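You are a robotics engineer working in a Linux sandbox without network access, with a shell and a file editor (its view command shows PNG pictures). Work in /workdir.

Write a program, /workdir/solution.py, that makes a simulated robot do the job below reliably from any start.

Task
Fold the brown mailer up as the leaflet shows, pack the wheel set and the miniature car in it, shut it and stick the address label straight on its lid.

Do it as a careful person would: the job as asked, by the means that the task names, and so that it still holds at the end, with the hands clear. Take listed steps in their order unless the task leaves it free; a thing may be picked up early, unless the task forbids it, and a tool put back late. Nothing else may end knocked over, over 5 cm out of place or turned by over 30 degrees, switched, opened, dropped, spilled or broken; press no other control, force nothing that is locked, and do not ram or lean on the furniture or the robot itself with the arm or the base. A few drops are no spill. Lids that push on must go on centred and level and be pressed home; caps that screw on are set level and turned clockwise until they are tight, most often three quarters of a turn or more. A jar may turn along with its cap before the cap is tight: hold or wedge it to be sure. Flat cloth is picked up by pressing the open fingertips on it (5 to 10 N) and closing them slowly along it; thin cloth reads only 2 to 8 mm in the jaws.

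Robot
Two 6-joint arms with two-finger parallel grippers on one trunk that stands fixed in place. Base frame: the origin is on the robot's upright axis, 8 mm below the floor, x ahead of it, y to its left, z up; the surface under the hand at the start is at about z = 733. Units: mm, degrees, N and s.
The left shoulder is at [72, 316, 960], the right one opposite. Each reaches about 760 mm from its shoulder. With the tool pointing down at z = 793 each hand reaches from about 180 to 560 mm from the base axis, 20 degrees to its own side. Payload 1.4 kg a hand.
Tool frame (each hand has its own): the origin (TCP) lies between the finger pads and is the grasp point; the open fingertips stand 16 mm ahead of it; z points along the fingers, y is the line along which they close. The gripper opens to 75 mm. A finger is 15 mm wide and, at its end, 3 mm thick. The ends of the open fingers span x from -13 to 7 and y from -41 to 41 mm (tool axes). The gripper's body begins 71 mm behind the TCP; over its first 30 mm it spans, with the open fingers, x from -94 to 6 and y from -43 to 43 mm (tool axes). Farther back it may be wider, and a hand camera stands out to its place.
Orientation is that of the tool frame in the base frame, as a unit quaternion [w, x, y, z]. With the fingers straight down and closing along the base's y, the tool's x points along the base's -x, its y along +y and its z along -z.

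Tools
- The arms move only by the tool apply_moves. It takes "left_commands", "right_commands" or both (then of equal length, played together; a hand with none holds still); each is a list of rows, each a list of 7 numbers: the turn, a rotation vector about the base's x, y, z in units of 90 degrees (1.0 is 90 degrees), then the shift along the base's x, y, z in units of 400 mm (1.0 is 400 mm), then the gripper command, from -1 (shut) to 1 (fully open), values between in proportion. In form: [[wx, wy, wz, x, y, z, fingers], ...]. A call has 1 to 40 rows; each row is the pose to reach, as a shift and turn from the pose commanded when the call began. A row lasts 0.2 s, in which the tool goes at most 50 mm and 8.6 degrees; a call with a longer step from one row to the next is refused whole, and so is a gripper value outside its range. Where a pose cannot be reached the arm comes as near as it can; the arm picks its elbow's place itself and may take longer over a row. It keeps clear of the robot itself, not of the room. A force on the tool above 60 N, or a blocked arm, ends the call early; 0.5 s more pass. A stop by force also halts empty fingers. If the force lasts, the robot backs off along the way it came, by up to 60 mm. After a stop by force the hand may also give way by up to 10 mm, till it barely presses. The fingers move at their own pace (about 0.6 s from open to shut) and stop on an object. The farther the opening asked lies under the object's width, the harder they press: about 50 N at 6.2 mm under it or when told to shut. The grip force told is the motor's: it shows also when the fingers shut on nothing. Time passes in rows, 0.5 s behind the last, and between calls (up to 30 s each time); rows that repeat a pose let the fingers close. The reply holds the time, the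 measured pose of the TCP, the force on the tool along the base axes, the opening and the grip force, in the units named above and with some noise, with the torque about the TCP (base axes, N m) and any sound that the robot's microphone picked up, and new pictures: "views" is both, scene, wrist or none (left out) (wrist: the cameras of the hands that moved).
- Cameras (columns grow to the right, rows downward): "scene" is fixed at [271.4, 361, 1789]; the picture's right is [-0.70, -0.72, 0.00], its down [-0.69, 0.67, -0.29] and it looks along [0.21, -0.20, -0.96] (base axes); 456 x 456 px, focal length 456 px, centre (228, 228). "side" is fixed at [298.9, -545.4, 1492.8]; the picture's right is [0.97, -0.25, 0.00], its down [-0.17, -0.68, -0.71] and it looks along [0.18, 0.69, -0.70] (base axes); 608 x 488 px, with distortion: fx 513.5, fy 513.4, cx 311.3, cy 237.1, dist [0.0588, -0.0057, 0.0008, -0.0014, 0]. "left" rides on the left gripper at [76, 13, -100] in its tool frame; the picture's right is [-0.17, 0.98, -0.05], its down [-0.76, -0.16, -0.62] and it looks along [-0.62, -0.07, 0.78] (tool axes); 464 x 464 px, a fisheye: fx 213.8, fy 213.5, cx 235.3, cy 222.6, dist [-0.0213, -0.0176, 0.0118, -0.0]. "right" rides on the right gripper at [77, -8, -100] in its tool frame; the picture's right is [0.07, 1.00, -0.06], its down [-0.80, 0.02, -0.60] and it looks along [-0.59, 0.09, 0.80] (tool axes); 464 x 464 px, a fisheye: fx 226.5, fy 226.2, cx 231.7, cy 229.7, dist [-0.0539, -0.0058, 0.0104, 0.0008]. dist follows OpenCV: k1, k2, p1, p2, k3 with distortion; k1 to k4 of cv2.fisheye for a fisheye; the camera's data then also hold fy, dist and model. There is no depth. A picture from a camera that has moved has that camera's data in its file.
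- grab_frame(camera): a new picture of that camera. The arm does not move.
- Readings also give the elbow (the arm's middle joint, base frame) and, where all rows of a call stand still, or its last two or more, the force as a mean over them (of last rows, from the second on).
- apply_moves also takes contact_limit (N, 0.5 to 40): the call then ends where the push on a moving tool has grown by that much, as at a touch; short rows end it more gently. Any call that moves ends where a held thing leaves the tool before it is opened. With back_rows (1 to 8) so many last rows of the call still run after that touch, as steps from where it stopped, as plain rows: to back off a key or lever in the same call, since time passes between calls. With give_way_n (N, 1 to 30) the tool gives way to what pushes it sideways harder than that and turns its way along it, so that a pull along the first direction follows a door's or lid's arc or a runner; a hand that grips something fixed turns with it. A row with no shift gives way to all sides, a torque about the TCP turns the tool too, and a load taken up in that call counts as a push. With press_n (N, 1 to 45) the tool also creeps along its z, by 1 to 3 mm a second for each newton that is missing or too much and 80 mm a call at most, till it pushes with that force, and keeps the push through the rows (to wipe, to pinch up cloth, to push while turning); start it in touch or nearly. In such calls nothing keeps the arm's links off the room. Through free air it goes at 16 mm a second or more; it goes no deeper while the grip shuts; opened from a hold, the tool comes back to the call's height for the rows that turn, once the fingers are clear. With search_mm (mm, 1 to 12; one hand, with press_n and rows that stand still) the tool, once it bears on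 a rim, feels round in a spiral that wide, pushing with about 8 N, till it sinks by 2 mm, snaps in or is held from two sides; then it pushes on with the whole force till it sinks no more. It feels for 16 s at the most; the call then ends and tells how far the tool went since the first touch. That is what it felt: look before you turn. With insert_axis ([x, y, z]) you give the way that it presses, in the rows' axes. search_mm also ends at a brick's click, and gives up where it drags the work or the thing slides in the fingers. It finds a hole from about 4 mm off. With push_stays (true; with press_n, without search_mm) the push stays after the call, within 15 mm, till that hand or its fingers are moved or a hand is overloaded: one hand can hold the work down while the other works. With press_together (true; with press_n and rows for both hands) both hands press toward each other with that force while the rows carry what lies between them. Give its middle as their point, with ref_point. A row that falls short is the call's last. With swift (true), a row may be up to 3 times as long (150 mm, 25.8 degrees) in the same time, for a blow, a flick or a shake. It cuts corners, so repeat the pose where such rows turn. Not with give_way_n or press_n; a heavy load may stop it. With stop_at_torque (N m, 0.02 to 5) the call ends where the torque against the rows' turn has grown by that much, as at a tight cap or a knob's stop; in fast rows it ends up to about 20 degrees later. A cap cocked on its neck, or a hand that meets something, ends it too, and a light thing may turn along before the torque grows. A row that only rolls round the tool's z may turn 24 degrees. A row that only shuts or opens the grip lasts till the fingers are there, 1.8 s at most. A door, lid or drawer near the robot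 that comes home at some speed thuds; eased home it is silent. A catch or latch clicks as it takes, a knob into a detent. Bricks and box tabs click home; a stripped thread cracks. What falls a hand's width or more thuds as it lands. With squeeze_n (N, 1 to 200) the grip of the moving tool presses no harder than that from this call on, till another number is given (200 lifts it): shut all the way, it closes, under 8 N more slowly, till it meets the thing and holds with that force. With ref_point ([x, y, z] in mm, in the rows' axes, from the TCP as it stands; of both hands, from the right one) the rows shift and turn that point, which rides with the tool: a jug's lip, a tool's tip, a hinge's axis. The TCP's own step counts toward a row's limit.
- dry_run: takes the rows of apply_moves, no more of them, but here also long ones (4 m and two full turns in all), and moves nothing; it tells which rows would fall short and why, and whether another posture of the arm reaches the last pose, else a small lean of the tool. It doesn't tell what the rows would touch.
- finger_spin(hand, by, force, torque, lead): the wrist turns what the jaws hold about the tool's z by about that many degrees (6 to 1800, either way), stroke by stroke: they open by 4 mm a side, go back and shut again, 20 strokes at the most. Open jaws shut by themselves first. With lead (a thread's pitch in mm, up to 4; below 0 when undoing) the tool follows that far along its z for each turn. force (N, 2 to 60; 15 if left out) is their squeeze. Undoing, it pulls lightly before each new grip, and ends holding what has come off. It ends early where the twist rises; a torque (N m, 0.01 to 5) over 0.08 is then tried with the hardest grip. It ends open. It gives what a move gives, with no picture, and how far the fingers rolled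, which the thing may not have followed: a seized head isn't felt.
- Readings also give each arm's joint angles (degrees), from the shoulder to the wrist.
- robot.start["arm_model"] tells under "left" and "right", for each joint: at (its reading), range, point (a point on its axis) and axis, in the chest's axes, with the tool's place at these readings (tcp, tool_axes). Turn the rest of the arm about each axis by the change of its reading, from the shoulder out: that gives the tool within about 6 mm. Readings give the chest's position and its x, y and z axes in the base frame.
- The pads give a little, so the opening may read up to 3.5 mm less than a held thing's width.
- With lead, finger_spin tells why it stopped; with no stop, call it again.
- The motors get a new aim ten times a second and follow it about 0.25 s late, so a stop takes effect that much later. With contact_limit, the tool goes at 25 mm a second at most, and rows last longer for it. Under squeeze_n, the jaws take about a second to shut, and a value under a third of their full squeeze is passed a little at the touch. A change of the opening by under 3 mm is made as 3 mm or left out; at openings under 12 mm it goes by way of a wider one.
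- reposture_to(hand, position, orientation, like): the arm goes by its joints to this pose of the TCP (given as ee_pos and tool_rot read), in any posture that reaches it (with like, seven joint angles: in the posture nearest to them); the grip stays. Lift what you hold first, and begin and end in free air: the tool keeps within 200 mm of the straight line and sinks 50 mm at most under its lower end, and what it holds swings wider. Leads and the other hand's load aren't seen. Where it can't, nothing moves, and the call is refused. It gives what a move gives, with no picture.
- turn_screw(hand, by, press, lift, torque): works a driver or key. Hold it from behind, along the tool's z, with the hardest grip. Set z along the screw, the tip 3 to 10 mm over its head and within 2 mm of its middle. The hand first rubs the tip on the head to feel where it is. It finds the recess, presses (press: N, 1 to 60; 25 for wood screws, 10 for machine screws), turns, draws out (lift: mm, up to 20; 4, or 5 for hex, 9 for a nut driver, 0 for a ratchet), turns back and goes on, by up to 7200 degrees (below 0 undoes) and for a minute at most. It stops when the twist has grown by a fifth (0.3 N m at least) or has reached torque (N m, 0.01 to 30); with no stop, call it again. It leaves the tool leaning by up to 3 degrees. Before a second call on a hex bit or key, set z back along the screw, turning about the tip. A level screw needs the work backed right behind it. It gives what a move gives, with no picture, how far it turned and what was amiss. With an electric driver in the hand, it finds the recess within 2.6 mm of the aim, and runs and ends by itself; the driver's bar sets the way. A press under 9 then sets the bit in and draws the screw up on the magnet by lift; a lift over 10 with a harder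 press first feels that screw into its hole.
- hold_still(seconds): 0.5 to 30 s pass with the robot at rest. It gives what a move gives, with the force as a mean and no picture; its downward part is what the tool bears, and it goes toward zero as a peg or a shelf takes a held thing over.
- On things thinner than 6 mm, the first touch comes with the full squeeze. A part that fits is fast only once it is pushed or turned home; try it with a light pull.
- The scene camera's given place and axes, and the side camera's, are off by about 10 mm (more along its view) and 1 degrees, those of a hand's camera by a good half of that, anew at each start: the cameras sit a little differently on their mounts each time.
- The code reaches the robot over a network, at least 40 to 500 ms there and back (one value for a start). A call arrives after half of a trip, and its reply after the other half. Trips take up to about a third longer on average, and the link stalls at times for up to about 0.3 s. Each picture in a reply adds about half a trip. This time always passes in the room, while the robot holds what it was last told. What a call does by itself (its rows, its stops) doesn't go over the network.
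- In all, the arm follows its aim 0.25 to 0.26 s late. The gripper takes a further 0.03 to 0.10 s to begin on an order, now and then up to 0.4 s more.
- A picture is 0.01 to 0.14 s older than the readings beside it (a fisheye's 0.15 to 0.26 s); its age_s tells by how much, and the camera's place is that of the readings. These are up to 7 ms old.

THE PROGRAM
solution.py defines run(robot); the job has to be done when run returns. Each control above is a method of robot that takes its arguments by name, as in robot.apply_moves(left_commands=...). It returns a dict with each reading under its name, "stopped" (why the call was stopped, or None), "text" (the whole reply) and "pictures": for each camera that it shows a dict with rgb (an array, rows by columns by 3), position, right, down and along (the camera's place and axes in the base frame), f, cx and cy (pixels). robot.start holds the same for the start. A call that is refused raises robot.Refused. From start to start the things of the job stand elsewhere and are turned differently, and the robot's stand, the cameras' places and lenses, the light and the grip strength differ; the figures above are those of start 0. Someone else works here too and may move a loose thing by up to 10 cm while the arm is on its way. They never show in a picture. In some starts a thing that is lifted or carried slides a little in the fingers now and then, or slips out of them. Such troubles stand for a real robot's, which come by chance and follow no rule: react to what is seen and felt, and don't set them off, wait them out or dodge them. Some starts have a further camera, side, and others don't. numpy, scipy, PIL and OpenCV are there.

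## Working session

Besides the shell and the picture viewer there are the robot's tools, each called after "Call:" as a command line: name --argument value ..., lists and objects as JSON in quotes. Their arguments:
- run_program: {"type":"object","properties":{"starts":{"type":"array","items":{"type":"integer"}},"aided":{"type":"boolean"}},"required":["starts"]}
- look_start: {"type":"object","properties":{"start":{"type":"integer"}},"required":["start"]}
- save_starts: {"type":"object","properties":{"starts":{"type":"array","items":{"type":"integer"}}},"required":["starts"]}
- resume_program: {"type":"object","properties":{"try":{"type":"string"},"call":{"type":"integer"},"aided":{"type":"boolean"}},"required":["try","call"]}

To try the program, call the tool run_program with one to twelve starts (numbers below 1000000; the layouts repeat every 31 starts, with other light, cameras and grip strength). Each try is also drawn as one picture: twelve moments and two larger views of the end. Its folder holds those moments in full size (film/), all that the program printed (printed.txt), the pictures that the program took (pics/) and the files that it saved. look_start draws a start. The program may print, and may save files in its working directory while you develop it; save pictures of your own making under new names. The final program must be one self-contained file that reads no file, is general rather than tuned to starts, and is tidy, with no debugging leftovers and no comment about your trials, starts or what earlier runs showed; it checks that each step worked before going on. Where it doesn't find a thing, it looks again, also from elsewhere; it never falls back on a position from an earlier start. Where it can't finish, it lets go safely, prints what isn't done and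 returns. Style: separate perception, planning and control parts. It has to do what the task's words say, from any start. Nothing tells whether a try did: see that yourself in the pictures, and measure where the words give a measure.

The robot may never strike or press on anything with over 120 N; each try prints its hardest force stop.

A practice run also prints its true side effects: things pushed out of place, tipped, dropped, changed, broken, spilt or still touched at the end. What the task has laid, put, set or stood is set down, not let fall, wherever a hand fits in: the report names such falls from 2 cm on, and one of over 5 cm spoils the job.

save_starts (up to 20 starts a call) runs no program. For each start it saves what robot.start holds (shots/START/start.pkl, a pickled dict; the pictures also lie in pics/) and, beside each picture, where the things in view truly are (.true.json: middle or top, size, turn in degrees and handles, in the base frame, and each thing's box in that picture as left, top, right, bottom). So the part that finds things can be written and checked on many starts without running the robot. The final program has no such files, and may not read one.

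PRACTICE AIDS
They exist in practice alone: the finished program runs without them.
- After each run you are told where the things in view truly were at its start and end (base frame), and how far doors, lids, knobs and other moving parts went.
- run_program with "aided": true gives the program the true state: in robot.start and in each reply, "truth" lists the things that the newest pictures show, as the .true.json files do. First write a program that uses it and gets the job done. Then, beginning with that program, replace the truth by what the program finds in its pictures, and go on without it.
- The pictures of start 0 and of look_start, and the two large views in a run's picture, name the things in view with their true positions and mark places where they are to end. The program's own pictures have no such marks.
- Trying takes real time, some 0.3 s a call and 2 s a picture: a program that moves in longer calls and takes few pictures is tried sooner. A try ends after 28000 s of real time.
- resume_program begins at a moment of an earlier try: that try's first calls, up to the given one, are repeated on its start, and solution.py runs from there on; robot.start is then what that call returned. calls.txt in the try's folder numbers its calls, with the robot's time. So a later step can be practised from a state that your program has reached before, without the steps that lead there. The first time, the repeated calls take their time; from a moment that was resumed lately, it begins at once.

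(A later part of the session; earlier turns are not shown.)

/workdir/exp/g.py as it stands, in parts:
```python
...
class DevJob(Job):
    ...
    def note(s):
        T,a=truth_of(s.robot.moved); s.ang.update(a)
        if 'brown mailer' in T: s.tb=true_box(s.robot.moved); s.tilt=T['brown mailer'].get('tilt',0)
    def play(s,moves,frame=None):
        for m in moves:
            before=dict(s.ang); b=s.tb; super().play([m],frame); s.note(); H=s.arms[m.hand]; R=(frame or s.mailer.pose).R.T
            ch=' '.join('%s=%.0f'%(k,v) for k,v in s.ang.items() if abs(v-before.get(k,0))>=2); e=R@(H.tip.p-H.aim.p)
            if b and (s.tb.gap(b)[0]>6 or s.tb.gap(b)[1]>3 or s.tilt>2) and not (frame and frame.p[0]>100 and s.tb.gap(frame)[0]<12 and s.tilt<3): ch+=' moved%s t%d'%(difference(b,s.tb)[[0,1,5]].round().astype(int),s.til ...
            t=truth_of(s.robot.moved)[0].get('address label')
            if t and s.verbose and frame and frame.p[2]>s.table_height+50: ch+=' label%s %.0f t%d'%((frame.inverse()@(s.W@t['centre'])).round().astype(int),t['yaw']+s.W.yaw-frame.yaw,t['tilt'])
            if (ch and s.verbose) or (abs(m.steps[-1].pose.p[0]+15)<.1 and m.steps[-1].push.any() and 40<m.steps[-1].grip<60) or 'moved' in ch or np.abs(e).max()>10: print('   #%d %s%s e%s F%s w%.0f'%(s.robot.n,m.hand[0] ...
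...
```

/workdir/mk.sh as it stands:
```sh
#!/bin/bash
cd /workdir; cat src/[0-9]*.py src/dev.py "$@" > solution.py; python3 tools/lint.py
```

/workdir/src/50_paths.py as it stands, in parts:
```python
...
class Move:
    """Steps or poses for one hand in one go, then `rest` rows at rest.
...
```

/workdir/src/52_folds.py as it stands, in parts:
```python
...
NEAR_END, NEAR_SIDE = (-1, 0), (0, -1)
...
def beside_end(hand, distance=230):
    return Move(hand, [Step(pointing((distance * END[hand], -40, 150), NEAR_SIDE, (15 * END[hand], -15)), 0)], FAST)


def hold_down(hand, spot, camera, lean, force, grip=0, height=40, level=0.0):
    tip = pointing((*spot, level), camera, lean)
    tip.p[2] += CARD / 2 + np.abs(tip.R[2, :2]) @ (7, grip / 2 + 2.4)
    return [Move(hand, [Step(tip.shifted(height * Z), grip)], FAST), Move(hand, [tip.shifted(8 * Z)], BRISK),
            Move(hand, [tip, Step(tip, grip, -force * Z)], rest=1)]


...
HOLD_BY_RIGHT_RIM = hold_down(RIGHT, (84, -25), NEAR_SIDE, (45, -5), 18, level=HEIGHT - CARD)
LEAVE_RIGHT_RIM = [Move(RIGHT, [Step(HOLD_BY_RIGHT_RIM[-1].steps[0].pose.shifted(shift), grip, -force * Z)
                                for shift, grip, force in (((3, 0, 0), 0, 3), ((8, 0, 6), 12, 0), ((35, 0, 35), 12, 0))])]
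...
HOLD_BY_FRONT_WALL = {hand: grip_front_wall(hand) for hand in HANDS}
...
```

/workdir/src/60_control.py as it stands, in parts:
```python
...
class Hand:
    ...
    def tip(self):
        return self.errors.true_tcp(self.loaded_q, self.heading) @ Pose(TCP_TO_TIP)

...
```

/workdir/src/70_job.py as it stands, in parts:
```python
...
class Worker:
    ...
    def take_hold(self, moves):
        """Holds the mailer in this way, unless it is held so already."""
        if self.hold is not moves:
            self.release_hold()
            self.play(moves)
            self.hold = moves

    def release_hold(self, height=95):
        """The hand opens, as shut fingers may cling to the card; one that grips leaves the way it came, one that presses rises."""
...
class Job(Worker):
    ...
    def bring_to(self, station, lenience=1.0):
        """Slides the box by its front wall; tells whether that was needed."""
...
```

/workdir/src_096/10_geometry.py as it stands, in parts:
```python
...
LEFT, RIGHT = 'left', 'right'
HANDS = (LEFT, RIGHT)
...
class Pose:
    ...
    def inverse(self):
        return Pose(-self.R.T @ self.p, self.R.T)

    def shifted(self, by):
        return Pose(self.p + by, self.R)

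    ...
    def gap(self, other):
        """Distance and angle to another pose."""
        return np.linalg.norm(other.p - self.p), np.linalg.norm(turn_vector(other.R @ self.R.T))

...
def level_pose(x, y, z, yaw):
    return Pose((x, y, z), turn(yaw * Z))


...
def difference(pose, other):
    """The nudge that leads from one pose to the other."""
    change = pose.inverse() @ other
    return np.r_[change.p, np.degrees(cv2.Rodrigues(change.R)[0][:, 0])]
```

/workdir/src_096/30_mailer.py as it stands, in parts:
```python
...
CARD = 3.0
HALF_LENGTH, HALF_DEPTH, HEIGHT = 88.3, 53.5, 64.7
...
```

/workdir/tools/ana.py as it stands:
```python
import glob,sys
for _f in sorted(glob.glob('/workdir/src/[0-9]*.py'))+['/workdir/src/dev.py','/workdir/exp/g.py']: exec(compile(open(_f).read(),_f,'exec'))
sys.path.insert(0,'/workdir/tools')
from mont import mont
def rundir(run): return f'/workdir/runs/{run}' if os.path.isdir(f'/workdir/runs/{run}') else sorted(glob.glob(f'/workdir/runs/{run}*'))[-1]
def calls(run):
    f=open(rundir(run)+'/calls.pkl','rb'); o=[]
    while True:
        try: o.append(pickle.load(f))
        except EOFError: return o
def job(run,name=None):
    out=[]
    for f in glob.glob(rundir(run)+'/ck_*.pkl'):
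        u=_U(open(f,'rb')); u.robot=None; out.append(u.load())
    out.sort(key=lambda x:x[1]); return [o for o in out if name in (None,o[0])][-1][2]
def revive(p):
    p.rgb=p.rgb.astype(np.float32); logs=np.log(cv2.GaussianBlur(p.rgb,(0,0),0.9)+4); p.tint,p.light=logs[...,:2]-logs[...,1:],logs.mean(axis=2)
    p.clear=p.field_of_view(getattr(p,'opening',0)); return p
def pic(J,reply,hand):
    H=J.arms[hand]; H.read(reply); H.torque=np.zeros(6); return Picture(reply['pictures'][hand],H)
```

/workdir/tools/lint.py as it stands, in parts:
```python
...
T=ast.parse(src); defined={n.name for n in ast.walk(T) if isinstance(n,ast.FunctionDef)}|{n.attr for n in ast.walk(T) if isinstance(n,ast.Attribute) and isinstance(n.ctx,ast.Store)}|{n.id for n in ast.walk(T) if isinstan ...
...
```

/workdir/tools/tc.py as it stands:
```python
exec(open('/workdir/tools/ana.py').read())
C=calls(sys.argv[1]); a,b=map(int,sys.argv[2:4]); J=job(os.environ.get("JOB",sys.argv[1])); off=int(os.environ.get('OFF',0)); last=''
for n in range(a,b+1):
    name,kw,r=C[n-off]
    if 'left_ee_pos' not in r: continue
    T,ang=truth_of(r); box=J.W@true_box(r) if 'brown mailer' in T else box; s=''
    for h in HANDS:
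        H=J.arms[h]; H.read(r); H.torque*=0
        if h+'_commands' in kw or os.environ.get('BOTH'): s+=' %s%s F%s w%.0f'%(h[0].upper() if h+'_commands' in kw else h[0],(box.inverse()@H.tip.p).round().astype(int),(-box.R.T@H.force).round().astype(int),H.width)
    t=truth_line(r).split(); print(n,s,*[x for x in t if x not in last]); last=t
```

```bash
cd /workdir && cat src/60_control.py src/50_paths.py; sed -n 1,60p src/30_mailer.py
```

```text
# =====================================================================================================
# Control
# =====================================================================================================

ROW_TIME, MAX_ROWS, ROW_LIMITS = 0.2, 40, vec(49, 8.2)


class Hand:
    """One arm: what it was told and what it reads. Poses are those of the point between the fingertips."""

    def __init__(self, name, reply):
        self.name = name
        self.errors = ArmErrors(name)
        self.heading, self.torque = np.zeros(6), np.zeros(6)
        self.read(reply)
        self.halt(Step(self.reading, min(self.width, OPEN)))
        self.in_doubt = False

    def read(self, reply):
        w, x, y, z = reply[self.name + '_tool_rot']
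        self.reading = Pose(reply[self.name + '_ee_pos'], Rotation.from_quat([x, y, z, w]).as_matrix())
        self.q = arm_joints(self.name, self.reading.p, self.reading.R)
        self.width, self.squeeze = reply[self.name + '_grip_width'], reply[self.name + '_grasp_force']
        self.force = np.array(reply[self.name + '_contact_force'])

    def halt(self, command):
        """A path has ended early, at this command; the next one begins where the fingers are."""
        self.command, self.step, self.torque, self.in_doubt = command.pose, command, np.zeros(6), True
        self.recalibrate(self.errors)

    def recalibrate(self, errors):
        self.errors = errors
        self.step = Step(self.tip, self.step.grip)
        self.aimed_q = self.errors.true_joints(self.aim)

    @property
    def aim(self):
        return self.step.pose

    @property
    def loaded_q(self):
        return self.q - JOINT_GIVE * self.torque

    @property
    def tip(self):
        return self.errors.true_tcp(self.loaded_q, self.heading) @ Pose(TCP_TO_TIP)

    def halfway(self, start, goal):
        """The middle of a wide turn, on the side on which the wrist can make it."""
        step = start.toward(goal, 0.5)
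        q = sum(self.errors.true_joints(self.errors.within_reach(end.pose)) for end in (start, goal)) / 2
        return Step(Pose(step.pose.p, arm_chain(self.name, q)[0].R), step.grip)

    def command_for(self, step, brief=False):
        """The TCP pose to ask for: each joint is led by its friction and by the torque that the push needs.

        The push is eased where the motors would be overtaxed or the pose that is asked for would lie in the robot's body.
        """
        q = self.errors.true_joints(self.errors.within_reach(step.pose))
        self.heading, self.aimed_q = np.clip(self.heading + (q - self.aimed_q) / 0.4, -1, 1), q
        torque = push_torques(self.name, q, step.pose @ step.contact, step.push)
        q = q - self.errors.joint_errors(gravity_torques(self.name, q), self.heading) + JOINT_FRICTION * self.heading
        for share in np.linspace(1, 0, 21) / max(np.max(np.abs(torque) / (BRIEF_STRENGTH if brief else LASTING_STRENGTH)), 1):
            self.step, self.torque = step, share * torque
            self.command = arm_chain(self.name, q + self.torque * (JOINT_GIVE + 1 / JOINT_STIFFNESS))[0]
            bearable = brief or np.linalg.norm(self.command.p - step.pose @ -TCP_TO_TIP) < LASTING_LEAD
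            if not torque.any() or (bearable and reserves(self.name, self.command.p, self.command.R)[-1] > 0.6):
                break
        return Step(self.command, step.grip)


class Arms:
    """Plays fingertip paths on one or both arms."""

    def __init__(self, robot):
        self.robot, self.sounds = robot, ''
        self.hands = {name: Hand(name, robot.start) for name in HANDS}

    def __getitem__(self, name):
        return self.hands[name]

    def move(self, paths, speed=BRISK, rest=0, snap=False, brief=False, **options):
        """paths: for each hand a list of steps or poses; the lists are played in step."""
        for name in paths if snap else ():
            last = self[name].step
            self[name].step = Step(last.pose, paths[name][0].grip, last.push, last.contact)
        origin = {name: Step(hand.command, hand.step.grip) for name, hand in self.hands.items()}
        try:
            goals = [{name: self[name].command_for(steps[name], brief) for name in paths} for steps in self.sample(paths, speed, rest)]
            return self.follow(origin, goals, **options)
        except (self.robot.Refused, Mishap) as error:
            for name, hand in self.hands.items():
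                hand.halt(origin[name])
            raise Mishap(str(error))

    def push_through(self, name, steps):
        """Creases differ in stiffness, so the push is matched to how far the fingers stay behind or run ahead."""
        extra = 0.0
        for step in steps:
            for _ in range(3):
                self.move({name: [Step(step.pose, step.grip, step.push + extra * unit(step.push))]}, SLOW)
                lag = (step.pose.p - self[name].tip.p) @ unit(step.push)
                extra = np.clip(extra + 0.2 * lag, -1, 9)
                if lag < 5:
                    break

    def follow(self, origin, goals, views=None, carrying=False, **options):
        """Plays commands call by call and keeps `origin` at the last one that the robot took.

        The path goes on after a row that falls a little short, and after card has slipped through the fingers.
        """
        setbacks = 0
        while goals:
            goals = self.within_limits(origin, goals)
            pictures = {'views': views} if views and len(goals) <= MAX_ROWS else {}
            reply = self.robot.apply_moves(**self.rows(origin, goals[:MAX_ROWS]), **options, **pictures)
            self.take(reply)
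            stopped, short = reply['stopped'], re.search(r'(\w+) hand out of reach.*short by ([\d.]+)', reply['text'])
            early = re.search(r'row (\d+)', stopped or short[0]) if stopped or short else None
            done = min(int(early[1]) if early else MAX_ROWS, len(goals))
            before = ([dict(origin)] + goals)[done - 1]
            origin.update(goals[done - 1])
            goals = [{**origin, **goal} for goal in goals[done - 1:]] if stopped else goals[done:]
            setbacks += bool(early)
            if stopped:
                origin.update({name: Step(self[name].reading, step.grip) for name, step in origin.items()})
                if carrying or 'left the tool' not in stopped or setbacks > 12:
                    raise Mishap(stopped)
            elif short:
                name, missing = short[1], float(short[2])
                origin[name] = origin[name].toward(before[name], missing / max(origin[name].pose.gap(before[name].pose)[0], missing, 1))
                self[name].in_doubt = True
                if missing > 20 or setbacks > 12:
                    raise Mishap(short[0])
        return reply

    def can_reach(self, name, pose):
        """Whether a hand gets there past the robot's body and the other arm."""
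        hand = copy(self[name])
        origin = {name: Step(hand.command, hand.step.grip)}
        with suppress(self.robot.Refused, Mishap):
            return 'short by' not in self.robot.dry_run(**self.rows(origin, [{name: hand.command_for(Step(pose, 0))}]))['text']
        return False

    @staticmethod
    def within_limits(origin, goals):
        rows = [origin]
        for goal in goals:
            last = rows[-1]
            count = 1 + int(max(max(np.divide(last[name].pose.gap(goal[name].pose), ROW_LIMITS)) for name in goal))
            rows += [{name: last[name].toward(goal[name], k / count) for name in goal} for k in range(1, count + 1)]
        return rows[1:]

    def sample(self, paths, speed, rest):
        now = {name: self[name].step for name in paths}
        rows = []
        for index in range(max(map(len, paths.values()))):
            goal = dict(now)
            for name, path in paths.items():
                if index < len(path):
                    step = path[index] if isinstance(path[index], Step) else Step(path[index])
                    goal[name] = Step(step.pose, now[name].grip if step.grip is None else step.grip, step.push, step.contact)
            if max(now[name].pose.gap(goal[name].pose)[1] for name in paths) > 100:
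                halfway = {name: self[name].halfway(now[name], goal[name]) for name in paths}
                rows += self.stretch(now, halfway, speed)
                now = halfway
            rows += self.stretch(now, goal, speed)
            now = goal
        return rows + rows[-1:] * rest

    @staticmethod
    def stretch(start, goal, speed):
        limits = (speed * ROW_TIME, min(7.0, speed * ROW_TIME * 0.6), 5.0)
        sizes = [(*start[name].pose.gap(goal[name].pose), np.linalg.norm(goal[name].push - start[name].push)) for name in goal]
        count = max(1, int(np.ceil(np.divide(sizes, limits).max() - 1e-6)))
        return [{name: start[name].toward(goal[name], k / count) for name in goal} for k in range(1, count + 1)]

    @staticmethod
    def rows(origin, commands):
        def row(start, step):
            return np.r_[turn_vector(step.pose.R @ start.R.T) / 90, (step.pose.p - start.p) / 400,
                         np.clip(2 * step.grip / OPEN - 1, -1, 1)].tolist()

        return {name + '_commands': [row(origin[name].pose, steps[name]) for steps in commands] for name in commands[0]}

    def take(self, reply):
        self.sounds += ''.join(re.findall('heard.*', reply['text']))
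        for hand in self.hands.values():
            hand.read(reply)
            hand.in_doubt |= bool(reply['stopped'])

    def settle(self, name):
        """After a stop the commanded pose is known only roughly; in free air it can be set anew."""
        hand = self[name]
        if hand.in_doubt:
            x, y, z, w = Rotation.from_matrix(hand.command.R).as_quat()
            with suppress(self.robot.Refused):
                reply = self.robot.reposture_to(hand=name, position=hand.command.p.tolist(), orientation=[w, x, y, z])
                hand.in_doubt = False
                self.take(reply)


# =====================================================================================================
# Planning: poses and paths of the fingertips
# =====================================================================================================

FAST, BRISK, SLOW, CREEP = 200.0, 100.0, 45.0, 20.0
FULL_SQUEEZE = 200


class Step:
    """A waypoint: pose of the fingertips, opening (None keeps it), and a force to exert with a point of the hand."""

    def __init__(self, pose, grip=None, push=(0, 0, 0), contact=(0, 0, 0)):
        self.pose, self.grip, self.push, self.contact = pose, grip, vec(*push), vec(*contact)

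    def toward(self, other, share):
        return Step(self.pose.toward(other.pose, share), self.grip + share * (other.grip - self.grip),
                    self.push + share * (other.push - self.push), self.contact + share * (other.contact - self.contact))

    def within(self, frame):
        return Step(frame @ self.pose, self.grip, frame.R @ self.push, self.contact)


class Move:
    """Steps or poses for one hand in one go, then `rest` rows at rest.

    With `snap` the new opening is asked for at once; with `firm` the push is raised where the fingers stay behind.
    """

    def __init__(self, hand, steps, speed=SLOW, rest=0, snap=False, firm=False, **options):
        self.hand, self.steps = hand, [step if isinstance(step, Step) else Step(step) for step in steps]
        self.firm, self.options = firm, dict(options, speed=speed, rest=rest, snap=snap)


def pointing(tip, camera, lean=(0, 0)):
    """Fingers down at a point, the camera on the given side, the hand leaning by so many degrees along x and y."""
    side = unit((camera[0], camera[1], 0))
    return Pose(tip, turn(np.cross(Z, (lean[0], lean[1], 0))) @ np.array([side, np.cross(side, Z), -Z]).T)


def viewing(arm, target, distance, camera, lean):
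    """A pose from which the camera sees the target past the fingers; a stretched arm is avoided, as its readings are less true."""
    def ease(pose):
        return min(arm.reserves(pose).min(), JOINT_RESERVE + 1), min(arm.true_joints(pose)[2], 2 * STRETCHED_ELBOW)

    homeward = unit((arm_foot(arm.hand) - target)[:2])
    poses = []
    for extra in sorted(range(-44, 50, 4), key=abs):
        pose = pointing(target, unit(camera[:2]) + max(extra, 0) / 80 * homeward, vec(*lean[:2]) + extra * homeward)
        back = distance + 1.5 * max(extra, 0)
        poses.append(Pose(pose @ (0.25 * back - 47, 0, -back), pose.R))
    return max(poses, key=ease)


def resting(hand, table_height):
    return pointing((230, 500 * SIDE[hand], table_height + 250), (-1, -0.5 * SIDE[hand]))


FIRST_VIEWS = ((0, 25, 0), (75, 15, 15), (60, -10, 35), (0, 10, 40), (-80, 5, 25), (-70, 35, 0), (-10, 10, -12))
WORKING_VIEWS = ((0, 0, 0), (80, 20, 15), (75, -15, 15), (70, 0, 48), (0, 0, 45), (10, 32, 40), (-90, 0, 25), (-80, 45, 0),
                 (0, 45, 0), (0, 20, -15))


def calibration_views(arm, blank, views, distance):
    """Views of the blank; each is given as the camera's turn inward and the lean toward the robot and outward."""
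    side, target = SIDE[arm.hand], blank.pose @ (0, 55, 0)
    axes = turn((bearing(target - arm_foot(arm.hand)) + 38 * side) * Z)
    return [viewing(arm, target, distance, axes @ (-cos(roll), -side * sin(roll), 0), axes @ (-back, side * out, 0))
            for roll, back, out in views]


# =====================================================================================================
# Models: the mailer
#
# Its frame lies on the table under the middle of its floor: u along its length, v toward the lid, w up.
# =====================================================================================================

CARD = 3.0
HALF_LENGTH, HALF_DEPTH, HEIGHT = 88.3, 53.5, 64.7
EAR_HINGE, WING_HINGE, TOP_HINGE, INNER_HINGE, INNER_EDGE = 85.0, 77.0, 151.4, 158.1, 220.0
LID_HINGE, FLAP_HINGE, FLAP_EDGE = 116.7, 220.3, 276.0
END = {LEFT: -1, RIGHT: 1}


class Panel:
    """A flat piece of the blank, hinged to its parent along a crease across `outward`, that far from the middle."""

    def __init__(self, parent, outward, crease, outline):
        self.parent, self.axis, self.pivot = parent, np.cross(outward, Z), crease * outward + CARD / 2 * Z
        corners = np.c_[np.array(outline, float), np.full(len(outline), CARD / 2)]
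        if np.cross(corners, np.roll(corners, -1, axis=0))[:, 2].sum() < 0:
            corners = corners[::-1]
        self.rim, self.marks, self.tangents = trace(corners)
        self.sides = ConvexHull(corners[:, :2]).equations

    def fold(self, angle):
        rotation = turn(angle * self.axis)
        return Pose(self.pivot - rotation @ self.pivot, rotation)

    def hides(self, points, eye):
        """Which points, given in the frame of the flat panel, it hides from an eye."""
        depth, height = points[:, 2] - CARD / 2, eye[2] - CARD / 2
        crossing = points + (eye - points) * (depth / (depth - height + 1e-9))[:, None]
        return (depth * np.sign(height) < -1) & np.all(crossing[:, :2] @ self.sides[:, :2].T + self.sides[:, 2] < 2, axis=1)


def trace(corners, spacing=5.0):
    """A closed outline in short pieces; and points along its longer sides, with their directions."""
    rim, marks, tangents = [], [], []
    for start, end in zip(corners, np.roll(corners, -1, axis=0)):
        length, along = np.linalg.norm(end - start), unit(end - start)
        rim += list(np.linspace(start, end, 1 + int(length / 15), endpoint=False))
        for distance in np.linspace(3, length - 3, int(length / spacing)) if length >= 10 else ():
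            marks.append(start + distance * along)
            tangents.append(along)
    return np.array(rim), np.array(marks), np.array(tangents)


def cut_panels():
    def whole(half):
        return half + [(-u, v) for u, v in half[::-1]]

    flap_corner = [(50.5 + 22 * cos(a), 254 + 22 * sin(a)) for a in range(0, 91, 18)]
    panels = {
        'floor': Panel(None, X, 0, whole([(HALF_LENGTH, -HALF_DEPTH), (HALF_LENGTH, HALF_DEPTH)])),
        'front': Panel('floor', -Y, HALF_DEPTH,
                       whole([(4, -107.5), (10, -116.6), (EAR_HINGE, -116.6), (EAR_HINGE, -HALF_DEPTH)])),
        'back': Panel('floor', Y, HALF_DEPTH, whole([(EAR_HINGE, HALF_DEPTH), (EAR_HINGE, LID_HINGE)])),
        'lid': Panel('back', Y, LID_HINGE, whole([(WING_HINGE, LID_HINGE), (WING_HINGE, FLAP_HINGE)])),
```

```bash
cd /workdir && for s in "69 366 379" "91 383 395" "83 420 431"; do set -- $s; echo == $1; BOTH=1 python tools/tc.py 107_start$1 $2 $3 | sed -E 's/ (l)(be|fe|O|T|I)=[0-9]+//g' | cut -c1-150; done; sed -n '/^def hold_down/,/^def /p' src/52_folds.py; grep -n "NEAR_SIDE *=\|NEAR_END *=\|OVER_LID *=\|NEAR_END, NEAR" src/*.py
```

```text
== 69
366  l[-229  -42  150] F[-1  2  0] w0 R[ 83 -27  73] F[ 0  0 -1] w0 box [403, 101, 719] -91 t0 B=90 F=91 flap=65 lW=94 rbe=90 rfe=90 rO=90 rT=92 rI=88
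367  l[-229  -42  150] F[-1  1  0] w0 R[ 85 -28  62] F[ -2   1 -21] w0 rbe=91 rfe=91
368  L[-15  41 209] F[1 4 2] w60 r[ 85 -28  62] F[ -1   1 -20] w0
369  L[-14   5 132] F[ 0 -3 -2] w50 r[ 85 -28  62] F[ -2   1 -20] w0 lid=19 flap=110
370  L[-14 -14  97] F[-1  1 -1] w46 r[ 78 -30  70] F[ 1 -1  0] w0 [405, 100, lid=51 flap=120 rbe=90 rfe=90
371  L[-17 -24  74] F[ 0  1 -5] w52 R[ 83 -30  61] F[ -2   2 -21] w0 -90 F=90 lid=70 flap=108 rbe=91 rfe=91
372  L[-23 -37  65] F[ 0 -1 -4] w75 r[ 84 -30  61] F[ -1   1 -22] w0 [398, 104, -86 F=89 lid=89 flap=91
373  L[-23 -38  57] F[  4   2 -13] w74 r[ 84 -30  60] F[ -1   2 -24] w0 lid=92 flap=88
374  L[-28 -45  50] F[  3   3 -25] w74 r[ 84 -29  60] F[ -2   0 -21] w0
375  l[-41 -42  50] F[ -4   2 -17] w75 R[ 73 -27  76] F[ 8 -3  8] w12 [401, 62, 726] t4 rfe=89 rT=90 rI=89
376  l[-41 -42  50] F[ -4   2 -17] w75 R[ 73 -27  76] F[ 6 -4  6] w12
377  l[-57 -40  41] F[ -2   2 -17] w75 R[ 62 -28  88] F[ 6 -4  8] w12 [403, 42, 739] t13 rT=89 rI=91
378  l[-57 -39  41] F[ -2   3 -20] w75 r[ 61 -28  89] F[ 5 -3  8] w12 lW=92 rT=88
379  L[-71 -20  45] F[-1 -2  0] w74 r[ 63 -15  90] F[ 1 -1  3] w12 [387, 745] t15 lW=91 rfe=90
== 91
383  l[-230  -39  150] F[ 0  0 -1] w0 R[ 83 -28  73] F[ 1 -1 -1] w0 box [420, 90, 720] -92 t0 B=90 F=91 flap=66 lW=96 rbe=90 rfe=90 rO=90 rT=90 rI=89 
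384  l[-230  -39  150] F[0 1 0] w0 R[ 85 -29  62] F[ -2   1 -21] w0
385  L[-12  44 211] F[1 7 2] w60 r[ 85 -29  62] F[ -2   1 -21] w0
386  L[-14   4 132] F[ 0 -6 -3] w51 r[ 85 -29  62] F[ -2   1 -21] w0 lid=20 flap=108 rbe=91
387  L[-14 -27  74] F[  3   2 -12] w53 r[ 85 -29  62] F[ -1   1 -20] w0 lid=69 flap=105
388  L[-25 -54  63] F[ 0  0 -2] w75 r[ 85 -29  62] F[ -2   2 -22] w0 [419, -91 F=89 lid=91 flap=89 rfe=91
389  L[-23 -54  56] F[  3   3 -13] w74 r[ 85 -29  61] F[ -3   2 -21] w0 lid=92 flap=88
390  L[-26 -57  52] F[  2   3 -23] w75 r[ 85 -29  61] F[ -2   1 -21] w0
391  l[-39 -56  48] F[ -4   2 -17] w75 R[ 74 -26  81] F[ 8 -2 10] w12 [421, 54, 729] t6 rbe=90 rfe=89 rO=89
392  l[-39 -56  48] F[ -4   3 -17] w75 R[ 74 -27  81] F[ 7 -2  8] w12 lW=96 rO=90
393  l[-53 -56  39] F[ -3   1 -18] w75 R[ 63 -27  92] F[ 4 -3  8] w12 [422, 35, 741] -93 t14 lW=93
394  L[-64 -35  46] F[-1 -2  0] w75 r[ 66 -15  92] F[0 0 2] w12 [409, 32, 746] -94 t15 lW=92 rfe=90
395  L[-61 -29 149] F[0 1 2] w75 r[ 71   0 120] F[0 1 1] w12 [396, 40, 720] -98 t0 lid=92 rbe=90
== 83
420  l[-231  -43  151] F[-1  0  1] w0 R[ 84 -29  75] F[0 0 0] w0 box [404, 96, 735] -91 t0 B=90 F=91 flap=67 lW=95 rbe=90 rfe=90 rO=90 rT=90 rI=89 rW=
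421  l[-231  -43  151] F[0 0 1] w0 R[ 85 -29  63] F[ -5   0 -23] w0 rbe=91
422  L[-14  43 211] F[1 6 2] w61 r[ 85 -30  63] F[ -3   1 -21] w0 lW=95
423  L[-14   3 134] F[-1 -2 -3] w50 r[ 85 -30  63] F[ -4   1 -22] w0 lid=20 flap=106
424  L[-13 -25  90] F[ 0  1 -2] w47 r[ 84 -29  67] F[-1  0  0] w0 [405, 97, 736] F=90 lid=61 flap=107 rbe=90
425  L[-14 -29  76] F[  5   3 -16] w53 R[ 86 -29  62] F[ -4   1 -23] w0 [406, 735] F=91 lid=70 flap=105 rI=90
426  L[-20 -51  63] F[ 0 -1 -2] w75 r[ 86 -30  63] F[ -2   2 -23] w0 [404, 98, -90 F=89 lid=91 flap=88 rbe=91
427  L[-19 -50  57] F[  3   2 -13] w75 r[ 86 -29  62] F[ -2   1 -21] w0 lid=92
428  L[-22 -56  51] F[  3   3 -23] w75 r[ 86 -29  62] F[ -3   1 -22] w0
429  l[-23 -55  52] F[  0   3 -21] w75 R[119 -34  95] F[ 1 -2  0] w12 [407, 94, lW=95 rT=89
430  l[-23 -55  52] F[  0   2 -20] w75 R[119 -34  95] F[0 0 1] w12
431  l[-23 -55  52] F[  0   3 -21] w75 R[119 -33 125] F[ 1 -3  1] w12
def hold_down(hand, spot, camera, lean, force, grip=0, height=40, level=0.0):
    tip = pointing((*spot, level), camera, lean)
    tip.p[2] += CARD / 2 + np.abs(tip.R[2, :2]) @ (7, grip / 2 + 2.4)
    return [Move(hand, [Step(tip.shifted(height * Z), grip)], FAST), Move(hand, [tip.shifted(8 * Z)], BRISK),
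            Move(hand, [tip, Step(tip, grip, -force * Z)], rest=1)]


def prise(hand, panel, attempt=0):
src/52_folds.py:11:NEAR_END, NEAR_SIDE = (-1, 0), (0, -1)
src/52_folds.py:13:OVER_LID = pointing(Z, X, (-10, 0)).R
```

```bash
cd /workdir && cat exp/w.py && cat > exp/w.py <<'E'
LAST='shut'
VERBOSE=[]
def _show(s,tag):
    s.note(); b=s.mailer.pose
    print('#%d'%s.robot.n,tag,*['%s%s F%s w%.0f'%(h[0],(b.inverse()@s.arms[h].tip.p).round(1),(-b.R.T@s.arms[h].force).round().astype(int),s.arms[h].width) for h in HANDS],difference(b,s.W@s.tb)[[0,1,2,5]],'t',s.tilt,'lid',s.ang.get('lid'),'flap',s.ang.get('flap'))
def work_on_lid(s, moves):
    s.play([beside_end(hand) for hand in HANDS])
    s.take_hold(HOLD_BY_RIGHT_RIM); _show(s,'held'); s.robot.grab_frame(camera='right')
    for m in moves: s.play([m]); _show(s,'m')
    s.robot.grab_frame(camera='right')
    for st in LEAVE_RIGHT_RIM[0].steps:
        s.play([Move(RIGHT,[st])]); _show(s,'leave'); s.robot.grab_frame(camera='right')
    s.release_hold(130); _show(s,'rel')
DevJob.work_on_lid=work_on_lid
E
./mk.sh exp/g.py exp/w.py
```

```text
LAST='shut'
VERBOSE='shut'.split()
```

Call:
resume_program --try "107_start91" --call 369 --aided true

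```text
start 91: the program ran to its end; ended at 1162 s after 35 calls; force stops 0; side effects: none; picture: runs/108_start91/film.png
truly, at the start (base frame, mm): brown mailer middle [428.0, 20.0, 720.0], turned 118.0 degrees; wheel set middle [550.0, 220.0, 727.0], turned -86.0 degrees; brown mailer inside top [424.0, 18.0, 722.0], turned 118.0 degrees; miniature car middle [306.0, 269.0, 729.0], turned 83.0 degrees; address label middle [289.0, -434.0, 794.0], turned -103.0 degrees; brown mailer left lid wing middle [326.0, -147.0, 720.0], turned to 0.0 degrees (shut 90.0, open 0.0); brown mailer lid middle [279.0, -59.0, 720.0], turned to -0.0 degrees (shut 90.0, open 0.0); brown mailer back wall middle [353.0, -20.0, 720.0], turned to -0.0 degrees (shut 90.0, open 0.0); brown mailer left back ear middle [405.0, -115.0, 720.0], turned to 0.0 degrees (shut 90.0, open 0.0); brown mailer tuck flap middle [209.0, -96.0, 720.0], turned to -0.0 degrees (shut 90.0, open 0.0); brown mailer right lid wing middle [232.0, 29.0, 720.0], turned to 0.0 degrees (shut 90.0, open 0.0); brown mailer left outer wall middle [484.0, -86.0, 720.0], turned to -0.0 degrees (shut 90.0, open 0.0); brown mailer right back ear middle [303.0, 77.0, 720.0], turned to 0.0 degrees (shut 90.0, open 0.0); brown mailer left wall top middle [501.0, -116.0, 720.0], turned to 0.0 degrees (shut 90.0, open 0.0); brown mailer left inner wall middle [517.0, -147.0, 720.0], turned to 0.0 degrees (shut 90.0, open 0.0); brown mailer right wall top middle [355.0, 157.0, 720.0], turned to 0.0 degrees (shut 90.0, open 0.0)
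truly, at the end (base frame, mm): brown mailer middle [390.0, 39.0, 720.0], turned -97.0 degrees; wheel set middle [386.0, 20.0, 730.0], turned -8.0 degrees; brown mailer inside top [394.0, 39.0, 722.0], turned -97.0 degrees; miniature car middle [392.0, 99.0, 732.0], turned 175.0 degrees; address label middle [289.0, -434.0, 794.0], turned -103.0 degrees; brown mailer right wall top middle [381.0, -45.0, 783.0], turned to 89.2 degrees (shut 90.0, open 0.0); brown mailer right lid wing middle [383.0, -35.0, 758.0], turned to 95.2 degrees (shut 90.0, open 0.0); brown mailer right back ear middle [410.0, -49.0, 750.0], turned to 89.5 degrees (shut 90.0, open 0.0); brown mailer right outer wall middle [380.0, -49.0, 752.0], turned to 89.6 degrees (shut 90.0, open 0.0); brown mailer right inner wall middle [381.0, -42.0, 752.0], turned to 90.2 degrees (shut 90.0, open 0.0); brown mailer lid middle [391.0, 39.0, 781.0], turned to 91.5 degrees (shut 90.0, open 0.0); brown mailer right front ear middle [351.0, -42.0, 750.0], turned to 89.5 degrees (shut 90.0, open 0.0); brown mailer left wall top middle [400.0, 124.0, 783.0], turned to 89.7 degrees (shut 90.0, open 0.0); brown mailer back wall middle [443.0, 33.0, 752.0], turned to 91.1 degrees (shut 90.0, open 0.0); brown mailer left outer wall middle [401.0, 127.0, 752.0], turned to 89.6 degrees (shut 90.0, open 0.0); brown mailer left lid wing middle [400.0, 115.0, 758.0], turned to 92.3 degrees (shut 90.0, open 0.0)
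truly, parts that move: brown mailer left lid wing turns from 90 (shut) to 0 (open) degrees: 0 at the start, -8.1 to 164.2 on the way, 92.3 at the end; brown mailer lid turns from 90 (shut) to 0 (open) degrees: -0 at the start, -21.1 to 91.5 on the way, 91.5 at the end; brown mailer back wall turns from 90 (shut) to 0 (open) degrees: -0 at the start, -0.1 to 153 on the way, 91.1 at the end; brown mailer left back ear turns from 90 (shut) to 0 (open) degrees: 0 at the start, -51.7 to 170 on the way, 89.5 at the end; brown mailer tuck flap turns from 90 (shut) to 0 (open) degrees: -0 at the start, -55.1 to 113.9 on the way, 88.1 at the end; brown mailer right lid wing turns from 90 (shut) to 0 (open) degrees: 0 at the start, -1.4 to 163 on the way, 95.2 at the end; brown mailer left outer wall turns from 90 (shut) to 0 (open) degrees: -0 at the start, -0.1 to 90.7 on the way, 89.6 at the end; brown mailer right back ear turns from 90 (shut) to 0 (open) degrees: 0 at the start, -51.7 to 171.9 on the way, 89.5 at the end
```

```bash
cd /workdir && cat runs/108_start91/out.txt; ls runs/108_start91/pics; cat tools/pp.py
```

```text
resumed crease_lid 107_start91 0.00
   #378 l[ -90 -100  102] e[ 1 -1 -1] F[-2 -2  1] w40  moved[-95 -23  -1] t0
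#384 held l[-229.6  -39.3  149.4] F[-1  0  1] w0 r[ 83.  -24.2  67.8] F[  0   1 -20] w0 [-0.3  1.2  0.   0.3] t 0 lid -0.2 flap 66.0
#386 m l[-15.   46.8 211.9] F[0 3 1] w60 r[ 82.9 -24.1  67.9] F[ -1   1 -21] w0 [-0.3  1.2  0.   0.3] t 0 lid -0.2 flap 66.0
   #387 l[-15   5 132] e[0 3 1] F[-1 -3 -3] w51 lid=18 flap=109
#387 m l[-14.9   8.  132.6] F[-1 -3 -3] w51 r[ 82.8 -24.2  67.8] F[  0   1 -20] w0 [-0.4  0.9  0.   0.5] t 0 lid 18.4 flap 108.8
   #388 l[-15 -24  73] e[0 1 0] F[ 0  1 -5] w51 lid=72
#388 m l[-15.1 -22.3  72.6] F[ 0  1 -5] w51 r[ 82.7 -24.3  67.9] F[  0   2 -19] w0 [-0.4  0.9  0.   0.5] t 0 lid 72.1 flap 109.4
#389 m l[-20.6 -43.9  66.4] F[-1  0 -4] w75 r[ 82.5 -24.4  67.9] F[  0   1 -20] w0 [-1.5 -1.7  0.   2.1] t 0 lid 88.2 flap 91.4
#390 m l[-20.8 -43.5  57.4] F[  1   1 -10] w75 r[ 82.5 -24.3  67.8] F[ -1   0 -20] w0 [-1.5 -1.7  0.   2.1] t 0 lid 91.5 flap 88.1
#391 m l[-21.7 -45.1  55.2] F[  1   2 -21] w75 r[ 82.4 -24.   67.5] F[ -1   0 -20] w0 [-1.5 -1.7  0.   2.1] t 0 lid 91.5 flap 88.1
#393 leave l[-21.7 -45.1  55.3] F[  2   3 -21] w75 r[ 84.1 -23.9  67. ] F[ 1 -1 -3] w0 [-1.5 -1.7  0.   2.1] t 0 lid 91.5 flap 88.1
   #395 r[ 92 -25  71] e[-10   2   0] F[ 6 -3  3] w12 
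#395 leave l[-20.8 -44.   55.5] F[  1   1 -18] w75 r[ 81.8 -23.   71.8] F[ 6 -3  3] w12 [ 0.2 -0.3  0.   2.9] t 0 lid 91.5 flap 88.1
   #397 r[119 -25 100] e[ -8   0 -13] F[ 7 -2  8] w12  moved[34 -4  0] t5
#397 leave l[ -0.2 -45.9  60.3] F[ -4   0 -15] w75 r[110.7 -25.   87.8] F[ 7 -2  8] w12 [34.8 -2.9  7.7  3.3] t 5 lid 91.5 flap 88.1
#400 rel l[  2.5 -42.7  64.4] F[ -3   2 -17] w75 r[116.6 -23.5 112.6] F[ 5 -1  9] w12 [52.5 -0.4 21.   3.1] t 14 lid 91.5 flap 88.1
   #401 l[-15 -41  70] e[4 1 2] F[0 0 1] w75 lW=92 moved[  5 -12  -2] t16
   #402 l[-15 -41 150] e[ 2 -2 -2] F[1 0 0] w75  moved[ -8 -14  -6] t0
 #404 fit 0.78 [-5 -1  0]
== checkpoint shut call 404 t=1161
424_left.json
424_left.png
424_right.json
424_right.png
434_left.json
434_left.png
434_right.json
434_right.png
440_right.json
440_right.png
448_right.json
448_right.png
450_right.json
450_right.png
452_right.json
452_right.png
454_right.json
454_right.png
459_left.json
459_left.png
459_right.json
459_right.png
460_left.json
460_left.png
460_right.json
460_right.png
exec(open('/workdir/tools/ana.py').read())
C=calls(sys.argv[1]); off=int(os.environ.get('OFF',0)); ims=[]
for a in sys.argv[2:]:
    n=int(a.rstrip('lr'))
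    for h,p in C[n-off][2]['pictures'].items():
        if a[-1] not in 'lr' or a[-1]==h[0]: ims.append(cv2.resize(np.ascontiguousarray(p['rgb'][...,::-1]),None,fx=float(os.environ.get('S',1)),fy=float(os.environ.get('S',1))))
cv2.imwrite('/tmp/m.png',mont(ims,int(os.environ.get('C',2))))
```

```bash
cd /workdir && python - <<'E'
import cv2,numpy as np
ims=[cv2.resize(cv2.imread('runs/108_start91/pics/%d_right.png'%n)[140:300,150:310],None,fx=3,fy=3,interpolation=cv2.INTER_CUBIC) for n in (440,448,452,454)]
cv2.imwrite('/tmp/m.png',np.vstack([np.hstack(ims[:2]),np.hstack(ims[2:])]))
E
```

```text
(no output)
```

View /tmp/m.png

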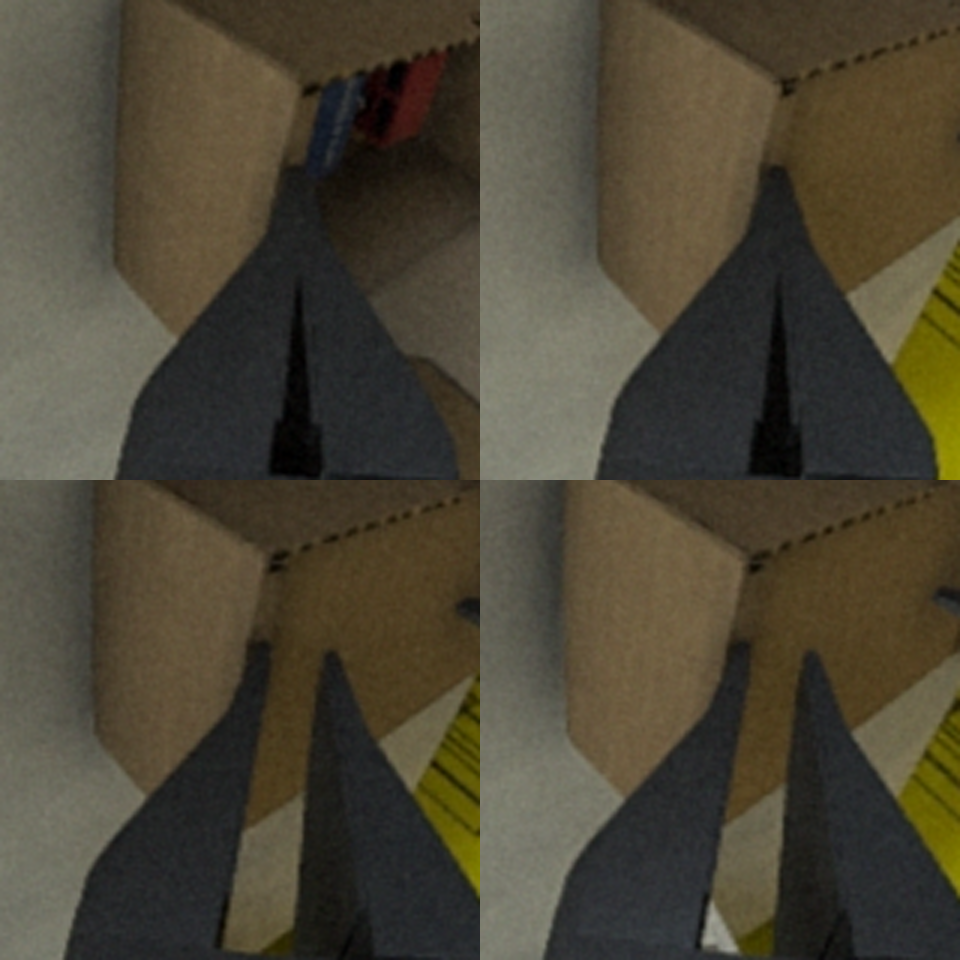

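```bash
cd /workdir; sed -n '/^def grip_front_wall/,/^def /p' src/52_folds.py; cat > exp/w2.py <<'E'
LAST='shut'
def shut(s):
    s.bring_to('closing')
    s.play([beside_end(hand) for hand in HANDS])
    s.take_hold(HOLD_BY_FRONT_WALL[LEFT])
    for cam,lean,u,force in [(NEAR_SIDE,(45,-5),84,10),(NEAR_SIDE,(60,-5),84,18),(NEAR_SIDE,(60,-5),84,26),(NEAR_SIDE,(45,0),84,18),(NEAR_SIDE,(45,-25),85,18),(NEAR_SIDE,(45,-25),85,26),(NEAR_SIDE,(45,-5),87,18),(NEAR_SIDE,(45,-5),87,26),(NEAR_SIDE,(45,-5),84,14),(NEAR_SIDE,(45,-5),80,18),(NEAR_SIDE,(45,-5),84,18),(NEAR_SIDE,(45,-5),82,18),(NEAR_SIDE,(45,-5),84,26)]:
        s.note(); b=s.W@s.tb; b=level_pose(b.p[0],b.p[1],s.table_height,b.yaw)
        H=hold_down(RIGHT,(u,-25),cam,lean,force,level=HEIGHT-CARD); R=s.arms[RIGHT]
        st=lambda: '%s F%s'%((b.inverse()@R.tip.p).round(1),(-b.R.T@R.force).round().astype(int))
        s.play(H+[Move(RIGHT,H[-1].steps[-1:],rest=15)],b); a=st(); tip=H[-1].steps[0].pose
        s.play([Move(RIGHT,[tip,tip.shifted((10,0,14))],rest=2)],b); c=st(); s.note()
        print(cam,lean,u,force,'lean err %.0f'%R.tip.gap(R.aim)[1],a,'|',c,'t',s.tilt)
        if R.tip.gap(R.aim)[0]>6:
            s.play([Move(RIGHT,[tip.shifted((1,0,2)),tip.shifted((1,-45,2))],rest=2)],b); print('   slid',st()); s.play([Move(RIGHT,[tip.shifted((20,-45,20))],rest=2)],b); print('   up',st())
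    s.release_hold()
DevJob.shut=shut
E
./mk.sh exp/g.py exp/w2.py
```

```text
def grip_front_wall(hand, u=45, w=36, lean=25, force=10):
    """The hand comes in from the front, leaning out of the way of a flap that overhangs the box."""
    end = END[hand]

    def at(aside, v, up, forward):
        return pointing((end * (u + aside), v, w + up), (end, 0), (end * lean, forward))

    tip = at(0, -HALF_DEPTH, 0, 2)
    return [Move(hand, [Step(at(60, -100, 70, -20), 40), at(5, -62, 48, -22)], FAST), Move(hand, [at(0, -50, 2, -18), tip], BRISK),
            Move(hand, [Step(tip, 0)], rest=3, squeeze_n=FULL_SQUEEZE), Move(hand, [Step(tip, 0, -force * Z)])]


def grip_end_wall(hand):
```

Call:
resume_program --try "107_start91" --call 369 --aided true

```text
start 91: the program ran to its end; ended at 1340 s after 106 calls; force stops 0; side effects: none; picture: runs/109_start91/film.png
truly, at the start (base frame, mm): brown mailer middle [428.0, 20.0, 720.0], turned 118.0 degrees; wheel set middle [550.0, 220.0, 727.0], turned -86.0 degrees; brown mailer inside top [424.0, 18.0, 722.0], turned 118.0 degrees; miniature car middle [306.0, 269.0, 729.0], turned 83.0 degrees; address label middle [289.0, -434.0, 794.0], turned -103.0 degrees; brown mailer left lid wing middle [326.0, -147.0, 720.0], turned to 0.0 degrees (shut 90.0, open 0.0); brown mailer lid middle [279.0, -59.0, 720.0], turned to -0.0 degrees (shut 90.0, open 0.0); brown mailer back wall middle [353.0, -20.0, 720.0], turned to -0.0 degrees (shut 90.0, open 0.0); brown mailer left back ear middle [405.0, -115.0, 720.0], turned to 0.0 degrees (shut 90.0, open 0.0); brown mailer tuck flap middle [209.0, -96.0, 720.0], turned to -0.0 degrees (shut 90.0, open 0.0); brown mailer right lid wing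 middle [232.0, 29.0, 720.0], turned to 0.0 degrees (shut 90.0, open 0.0); brown mailer left outer wall middle [484.0, -86.0, 720.0], turned to -0.0 degrees (shut 90.0, open 0.0); brown mailer right back ear middle [303.0, 77.0, 720.0], turned to 0.0 degrees (shut 90.0, open 0.0); brown mailer left wall top middle [501.0, -116.0, 720.0], turned to 0.0 degrees (shut 90.0, open 0.0); brown mailer left inner wall middle [517.0, -147.0, 720.0], turned to 0.0 degrees (shut 90.0, open 0.0); brown mailer right wall top middle [355.0, 157.0, 720.0], turned to 0.0 degrees (shut 90.0, open 0.0)
truly, at the end (base frame, mm): brown mailer middle [416.0, 63.0, 720.0], turned -99.0 degrees; wheel set middle [424.0, 40.0, 730.0], turned -8.0 degrees; brown mailer inside top [420.0, 63.0, 722.0], turned -99.0 degrees; miniature car middle [413.0, 125.0, 732.0], turned 178.0 degrees; address label middle [289.0, -434.0, 794.0], turned -103.0 degrees; label feeder middle [331.0, -444.0, 756.0], turned -103.0 degrees; lemon jelly jar middle [290.0, -751.0, 751.0], turned -61.0 degrees; grape jelly jar middle [379.0, -755.0, 751.0], turned -112.0 degrees; peach jelly jar middle [472.0, -699.0, 751.0], turned -78.0 degrees; cherry jelly jar middle [286.0, -836.0, 751.0], turned -95.0 degrees; mint jelly jar middle [376.0, -840.0, 751.0], turned -44.0 degrees; brown mailer left wall top middle [429.0, 148.0, 783.0], turned to 89.5 degrees (shut 90.0, open 0.0); jelly jar lid middle [469.0, -778.0, 725.0], turned -92.0 degrees; brown mailer left lid wing middle [458.0, 133.0, 835.0], turned to 95.2 degrees (shut 90.0, open 0.0)
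truly, parts that move: brown mailer left lid wing turns from 90 (shut) to 0 (open) degrees: 0 at the start, 0 to 95.9 on the way, 95.2 at the end; brown mailer lid turns from 90 (shut) to 0 (open) degrees: -0 at the start, -0.2 to -0 on the way, -0.1 at the end; brown mailer back wall turns from 90 (shut) to 0 (open) degrees: -0 at the start, -0 to 89.9 on the way, 89.9 at the end; brown mailer left back ear turns from 90 (shut) to 0 (open) degrees: 0 at the start, 0 to 0 on the way, 0 at the end; brown mailer tuck flap turns from 90 (shut) to 0 (open) degrees: -0 at the start, -0 to 66 on the way, 65.8 at the end; brown mailer right lid wing turns from 90 (shut) to 0 (open) degrees: 0 at the start, 0 to 95.4 on the way, 94.4 at the end; brown mailer left outer wall turns from 90 (shut) to 0 (open) degrees: -0 at the start, -0 to 89.6 on the way, 89.6 at the end; brown mailer right back ear turns from 90 (shut) to 0 (open) degrees: 0 at the start, 0 to 0 on the way, 0 at the end
```

```bash
cd /workdir && cat runs/109_start91/out.txt
```

```text
resumed crease_lid 107_start91 0.00
   #378 l[ -90 -100  102] e[ 0 -1 -2] F[-2 -2  0] w40  moved[-96 -24  -1] t0
(0, -1) (45, -5) 84 10 lean err 1 [ 84.  -24.6  67.8] F[  0   1 -12] | [ 93.5 -27.   76.3] F[ 0 -1  0] t 0
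(0, -1) (60, -5) 84 18 lean err 0 [ 83.7 -26.2  68.4] F[ -1   2 -20] | [ 93.3 -26.1  78.5] F[ 1 -1  0] t 0
   #400 r[ 94 -25  80] e[-4 -2 -8] F[ 4 -3  4] w0  moved[ 7 -1 -1] t1
(0, -1) (60, -5) 84 26 lean err 1 [ 84.5 -26.6  63.9] F[ -1   2 -29] | [ 90.2 -27.   71.4] F[ 4 -3  4] t 1
Backing off: the right hand did not get to its place
   #406 l[-105 -100  106] e[ 0 -2 -2] F[-1 -2  0] w41 rT=87 rI=92 moved[19 -2 -4] t0
   #416 l[-45 -54  36] e[3 3 2] F[ 0  1 -2] w2  moved[-5  6  6] t0
(0, -1) (45, -5) 84 10 lean err 1 [ 84.  -23.8  67.9] F[  0   1 -11] | [ 94.7 -26.   77.4] F[ 1 -1  0] t 0
(0, -1) (60, -5) 84 18 lean err 0 [ 82.5 -25.5  68.4] F[  0   2 -20] | [ 93.5 -26.3  79. ] F[ 1 -1  0] t 0
   #432 r[ 94 -25  80] e[-3 -3 -7] F[ 4 -1  4] w0  moved[ 8 -2  0] t2
(0, -1) (60, -5) 84 26 lean err 1 [ 84.6 -27.2  64. ] F[ -2   3 -28] | [ 90.8 -27.5  72.4] F[ 4 -1  4] t 2
Backing off: the right hand did not get to its place
   #438 l[-105 -100  106] e[ 1  0 -2] F[-1 -1  1] w41  moved[ 4 -3 -8] t0
   #448 l[-45 -54  36] e[2 1 1] F[ 0  0 -1] w2  moved[-9  3 10] t0
(0, -1) (45, -5) 84 10 lean err 0 [ 83.1 -23.7  68. ] F[ -2   1 -13] | [ 93.8 -25.9  78.2] F[1 0 0] t 0
(0, -1) (60, -5) 84 18 lean err 1 [ 82.6 -25.9  68.4] F[ -2   1 -21] | [ 94.3 -27.4  77.8] F[0 0 1] t 0
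   #464 r[ 94 -25  80] e[-3 -3 -7] F[ 3 -1  4] w0  moved[ 9 -2 -1] t2
(0, -1) (60, -5) 84 26 lean err 1 [ 83.8 -26.8  64. ] F[ -2   2 -27] | [ 91.2 -27.7  72.4] F[ 3 -1  4] t 2
Backing off: the right hand did not get to its place
   #470 l[-105 -100  106] e[ 0 -2 -2] F[-2 -1  2] w41 rT=84 rI=95 moved[ 2  1 -6] t0
File "solution.py", line 2613, in run | File "solution.py", line 2447, in do | File "solution.py", line 1894, in tries | <run_path>.Failure: the arms were stopped again and again
```

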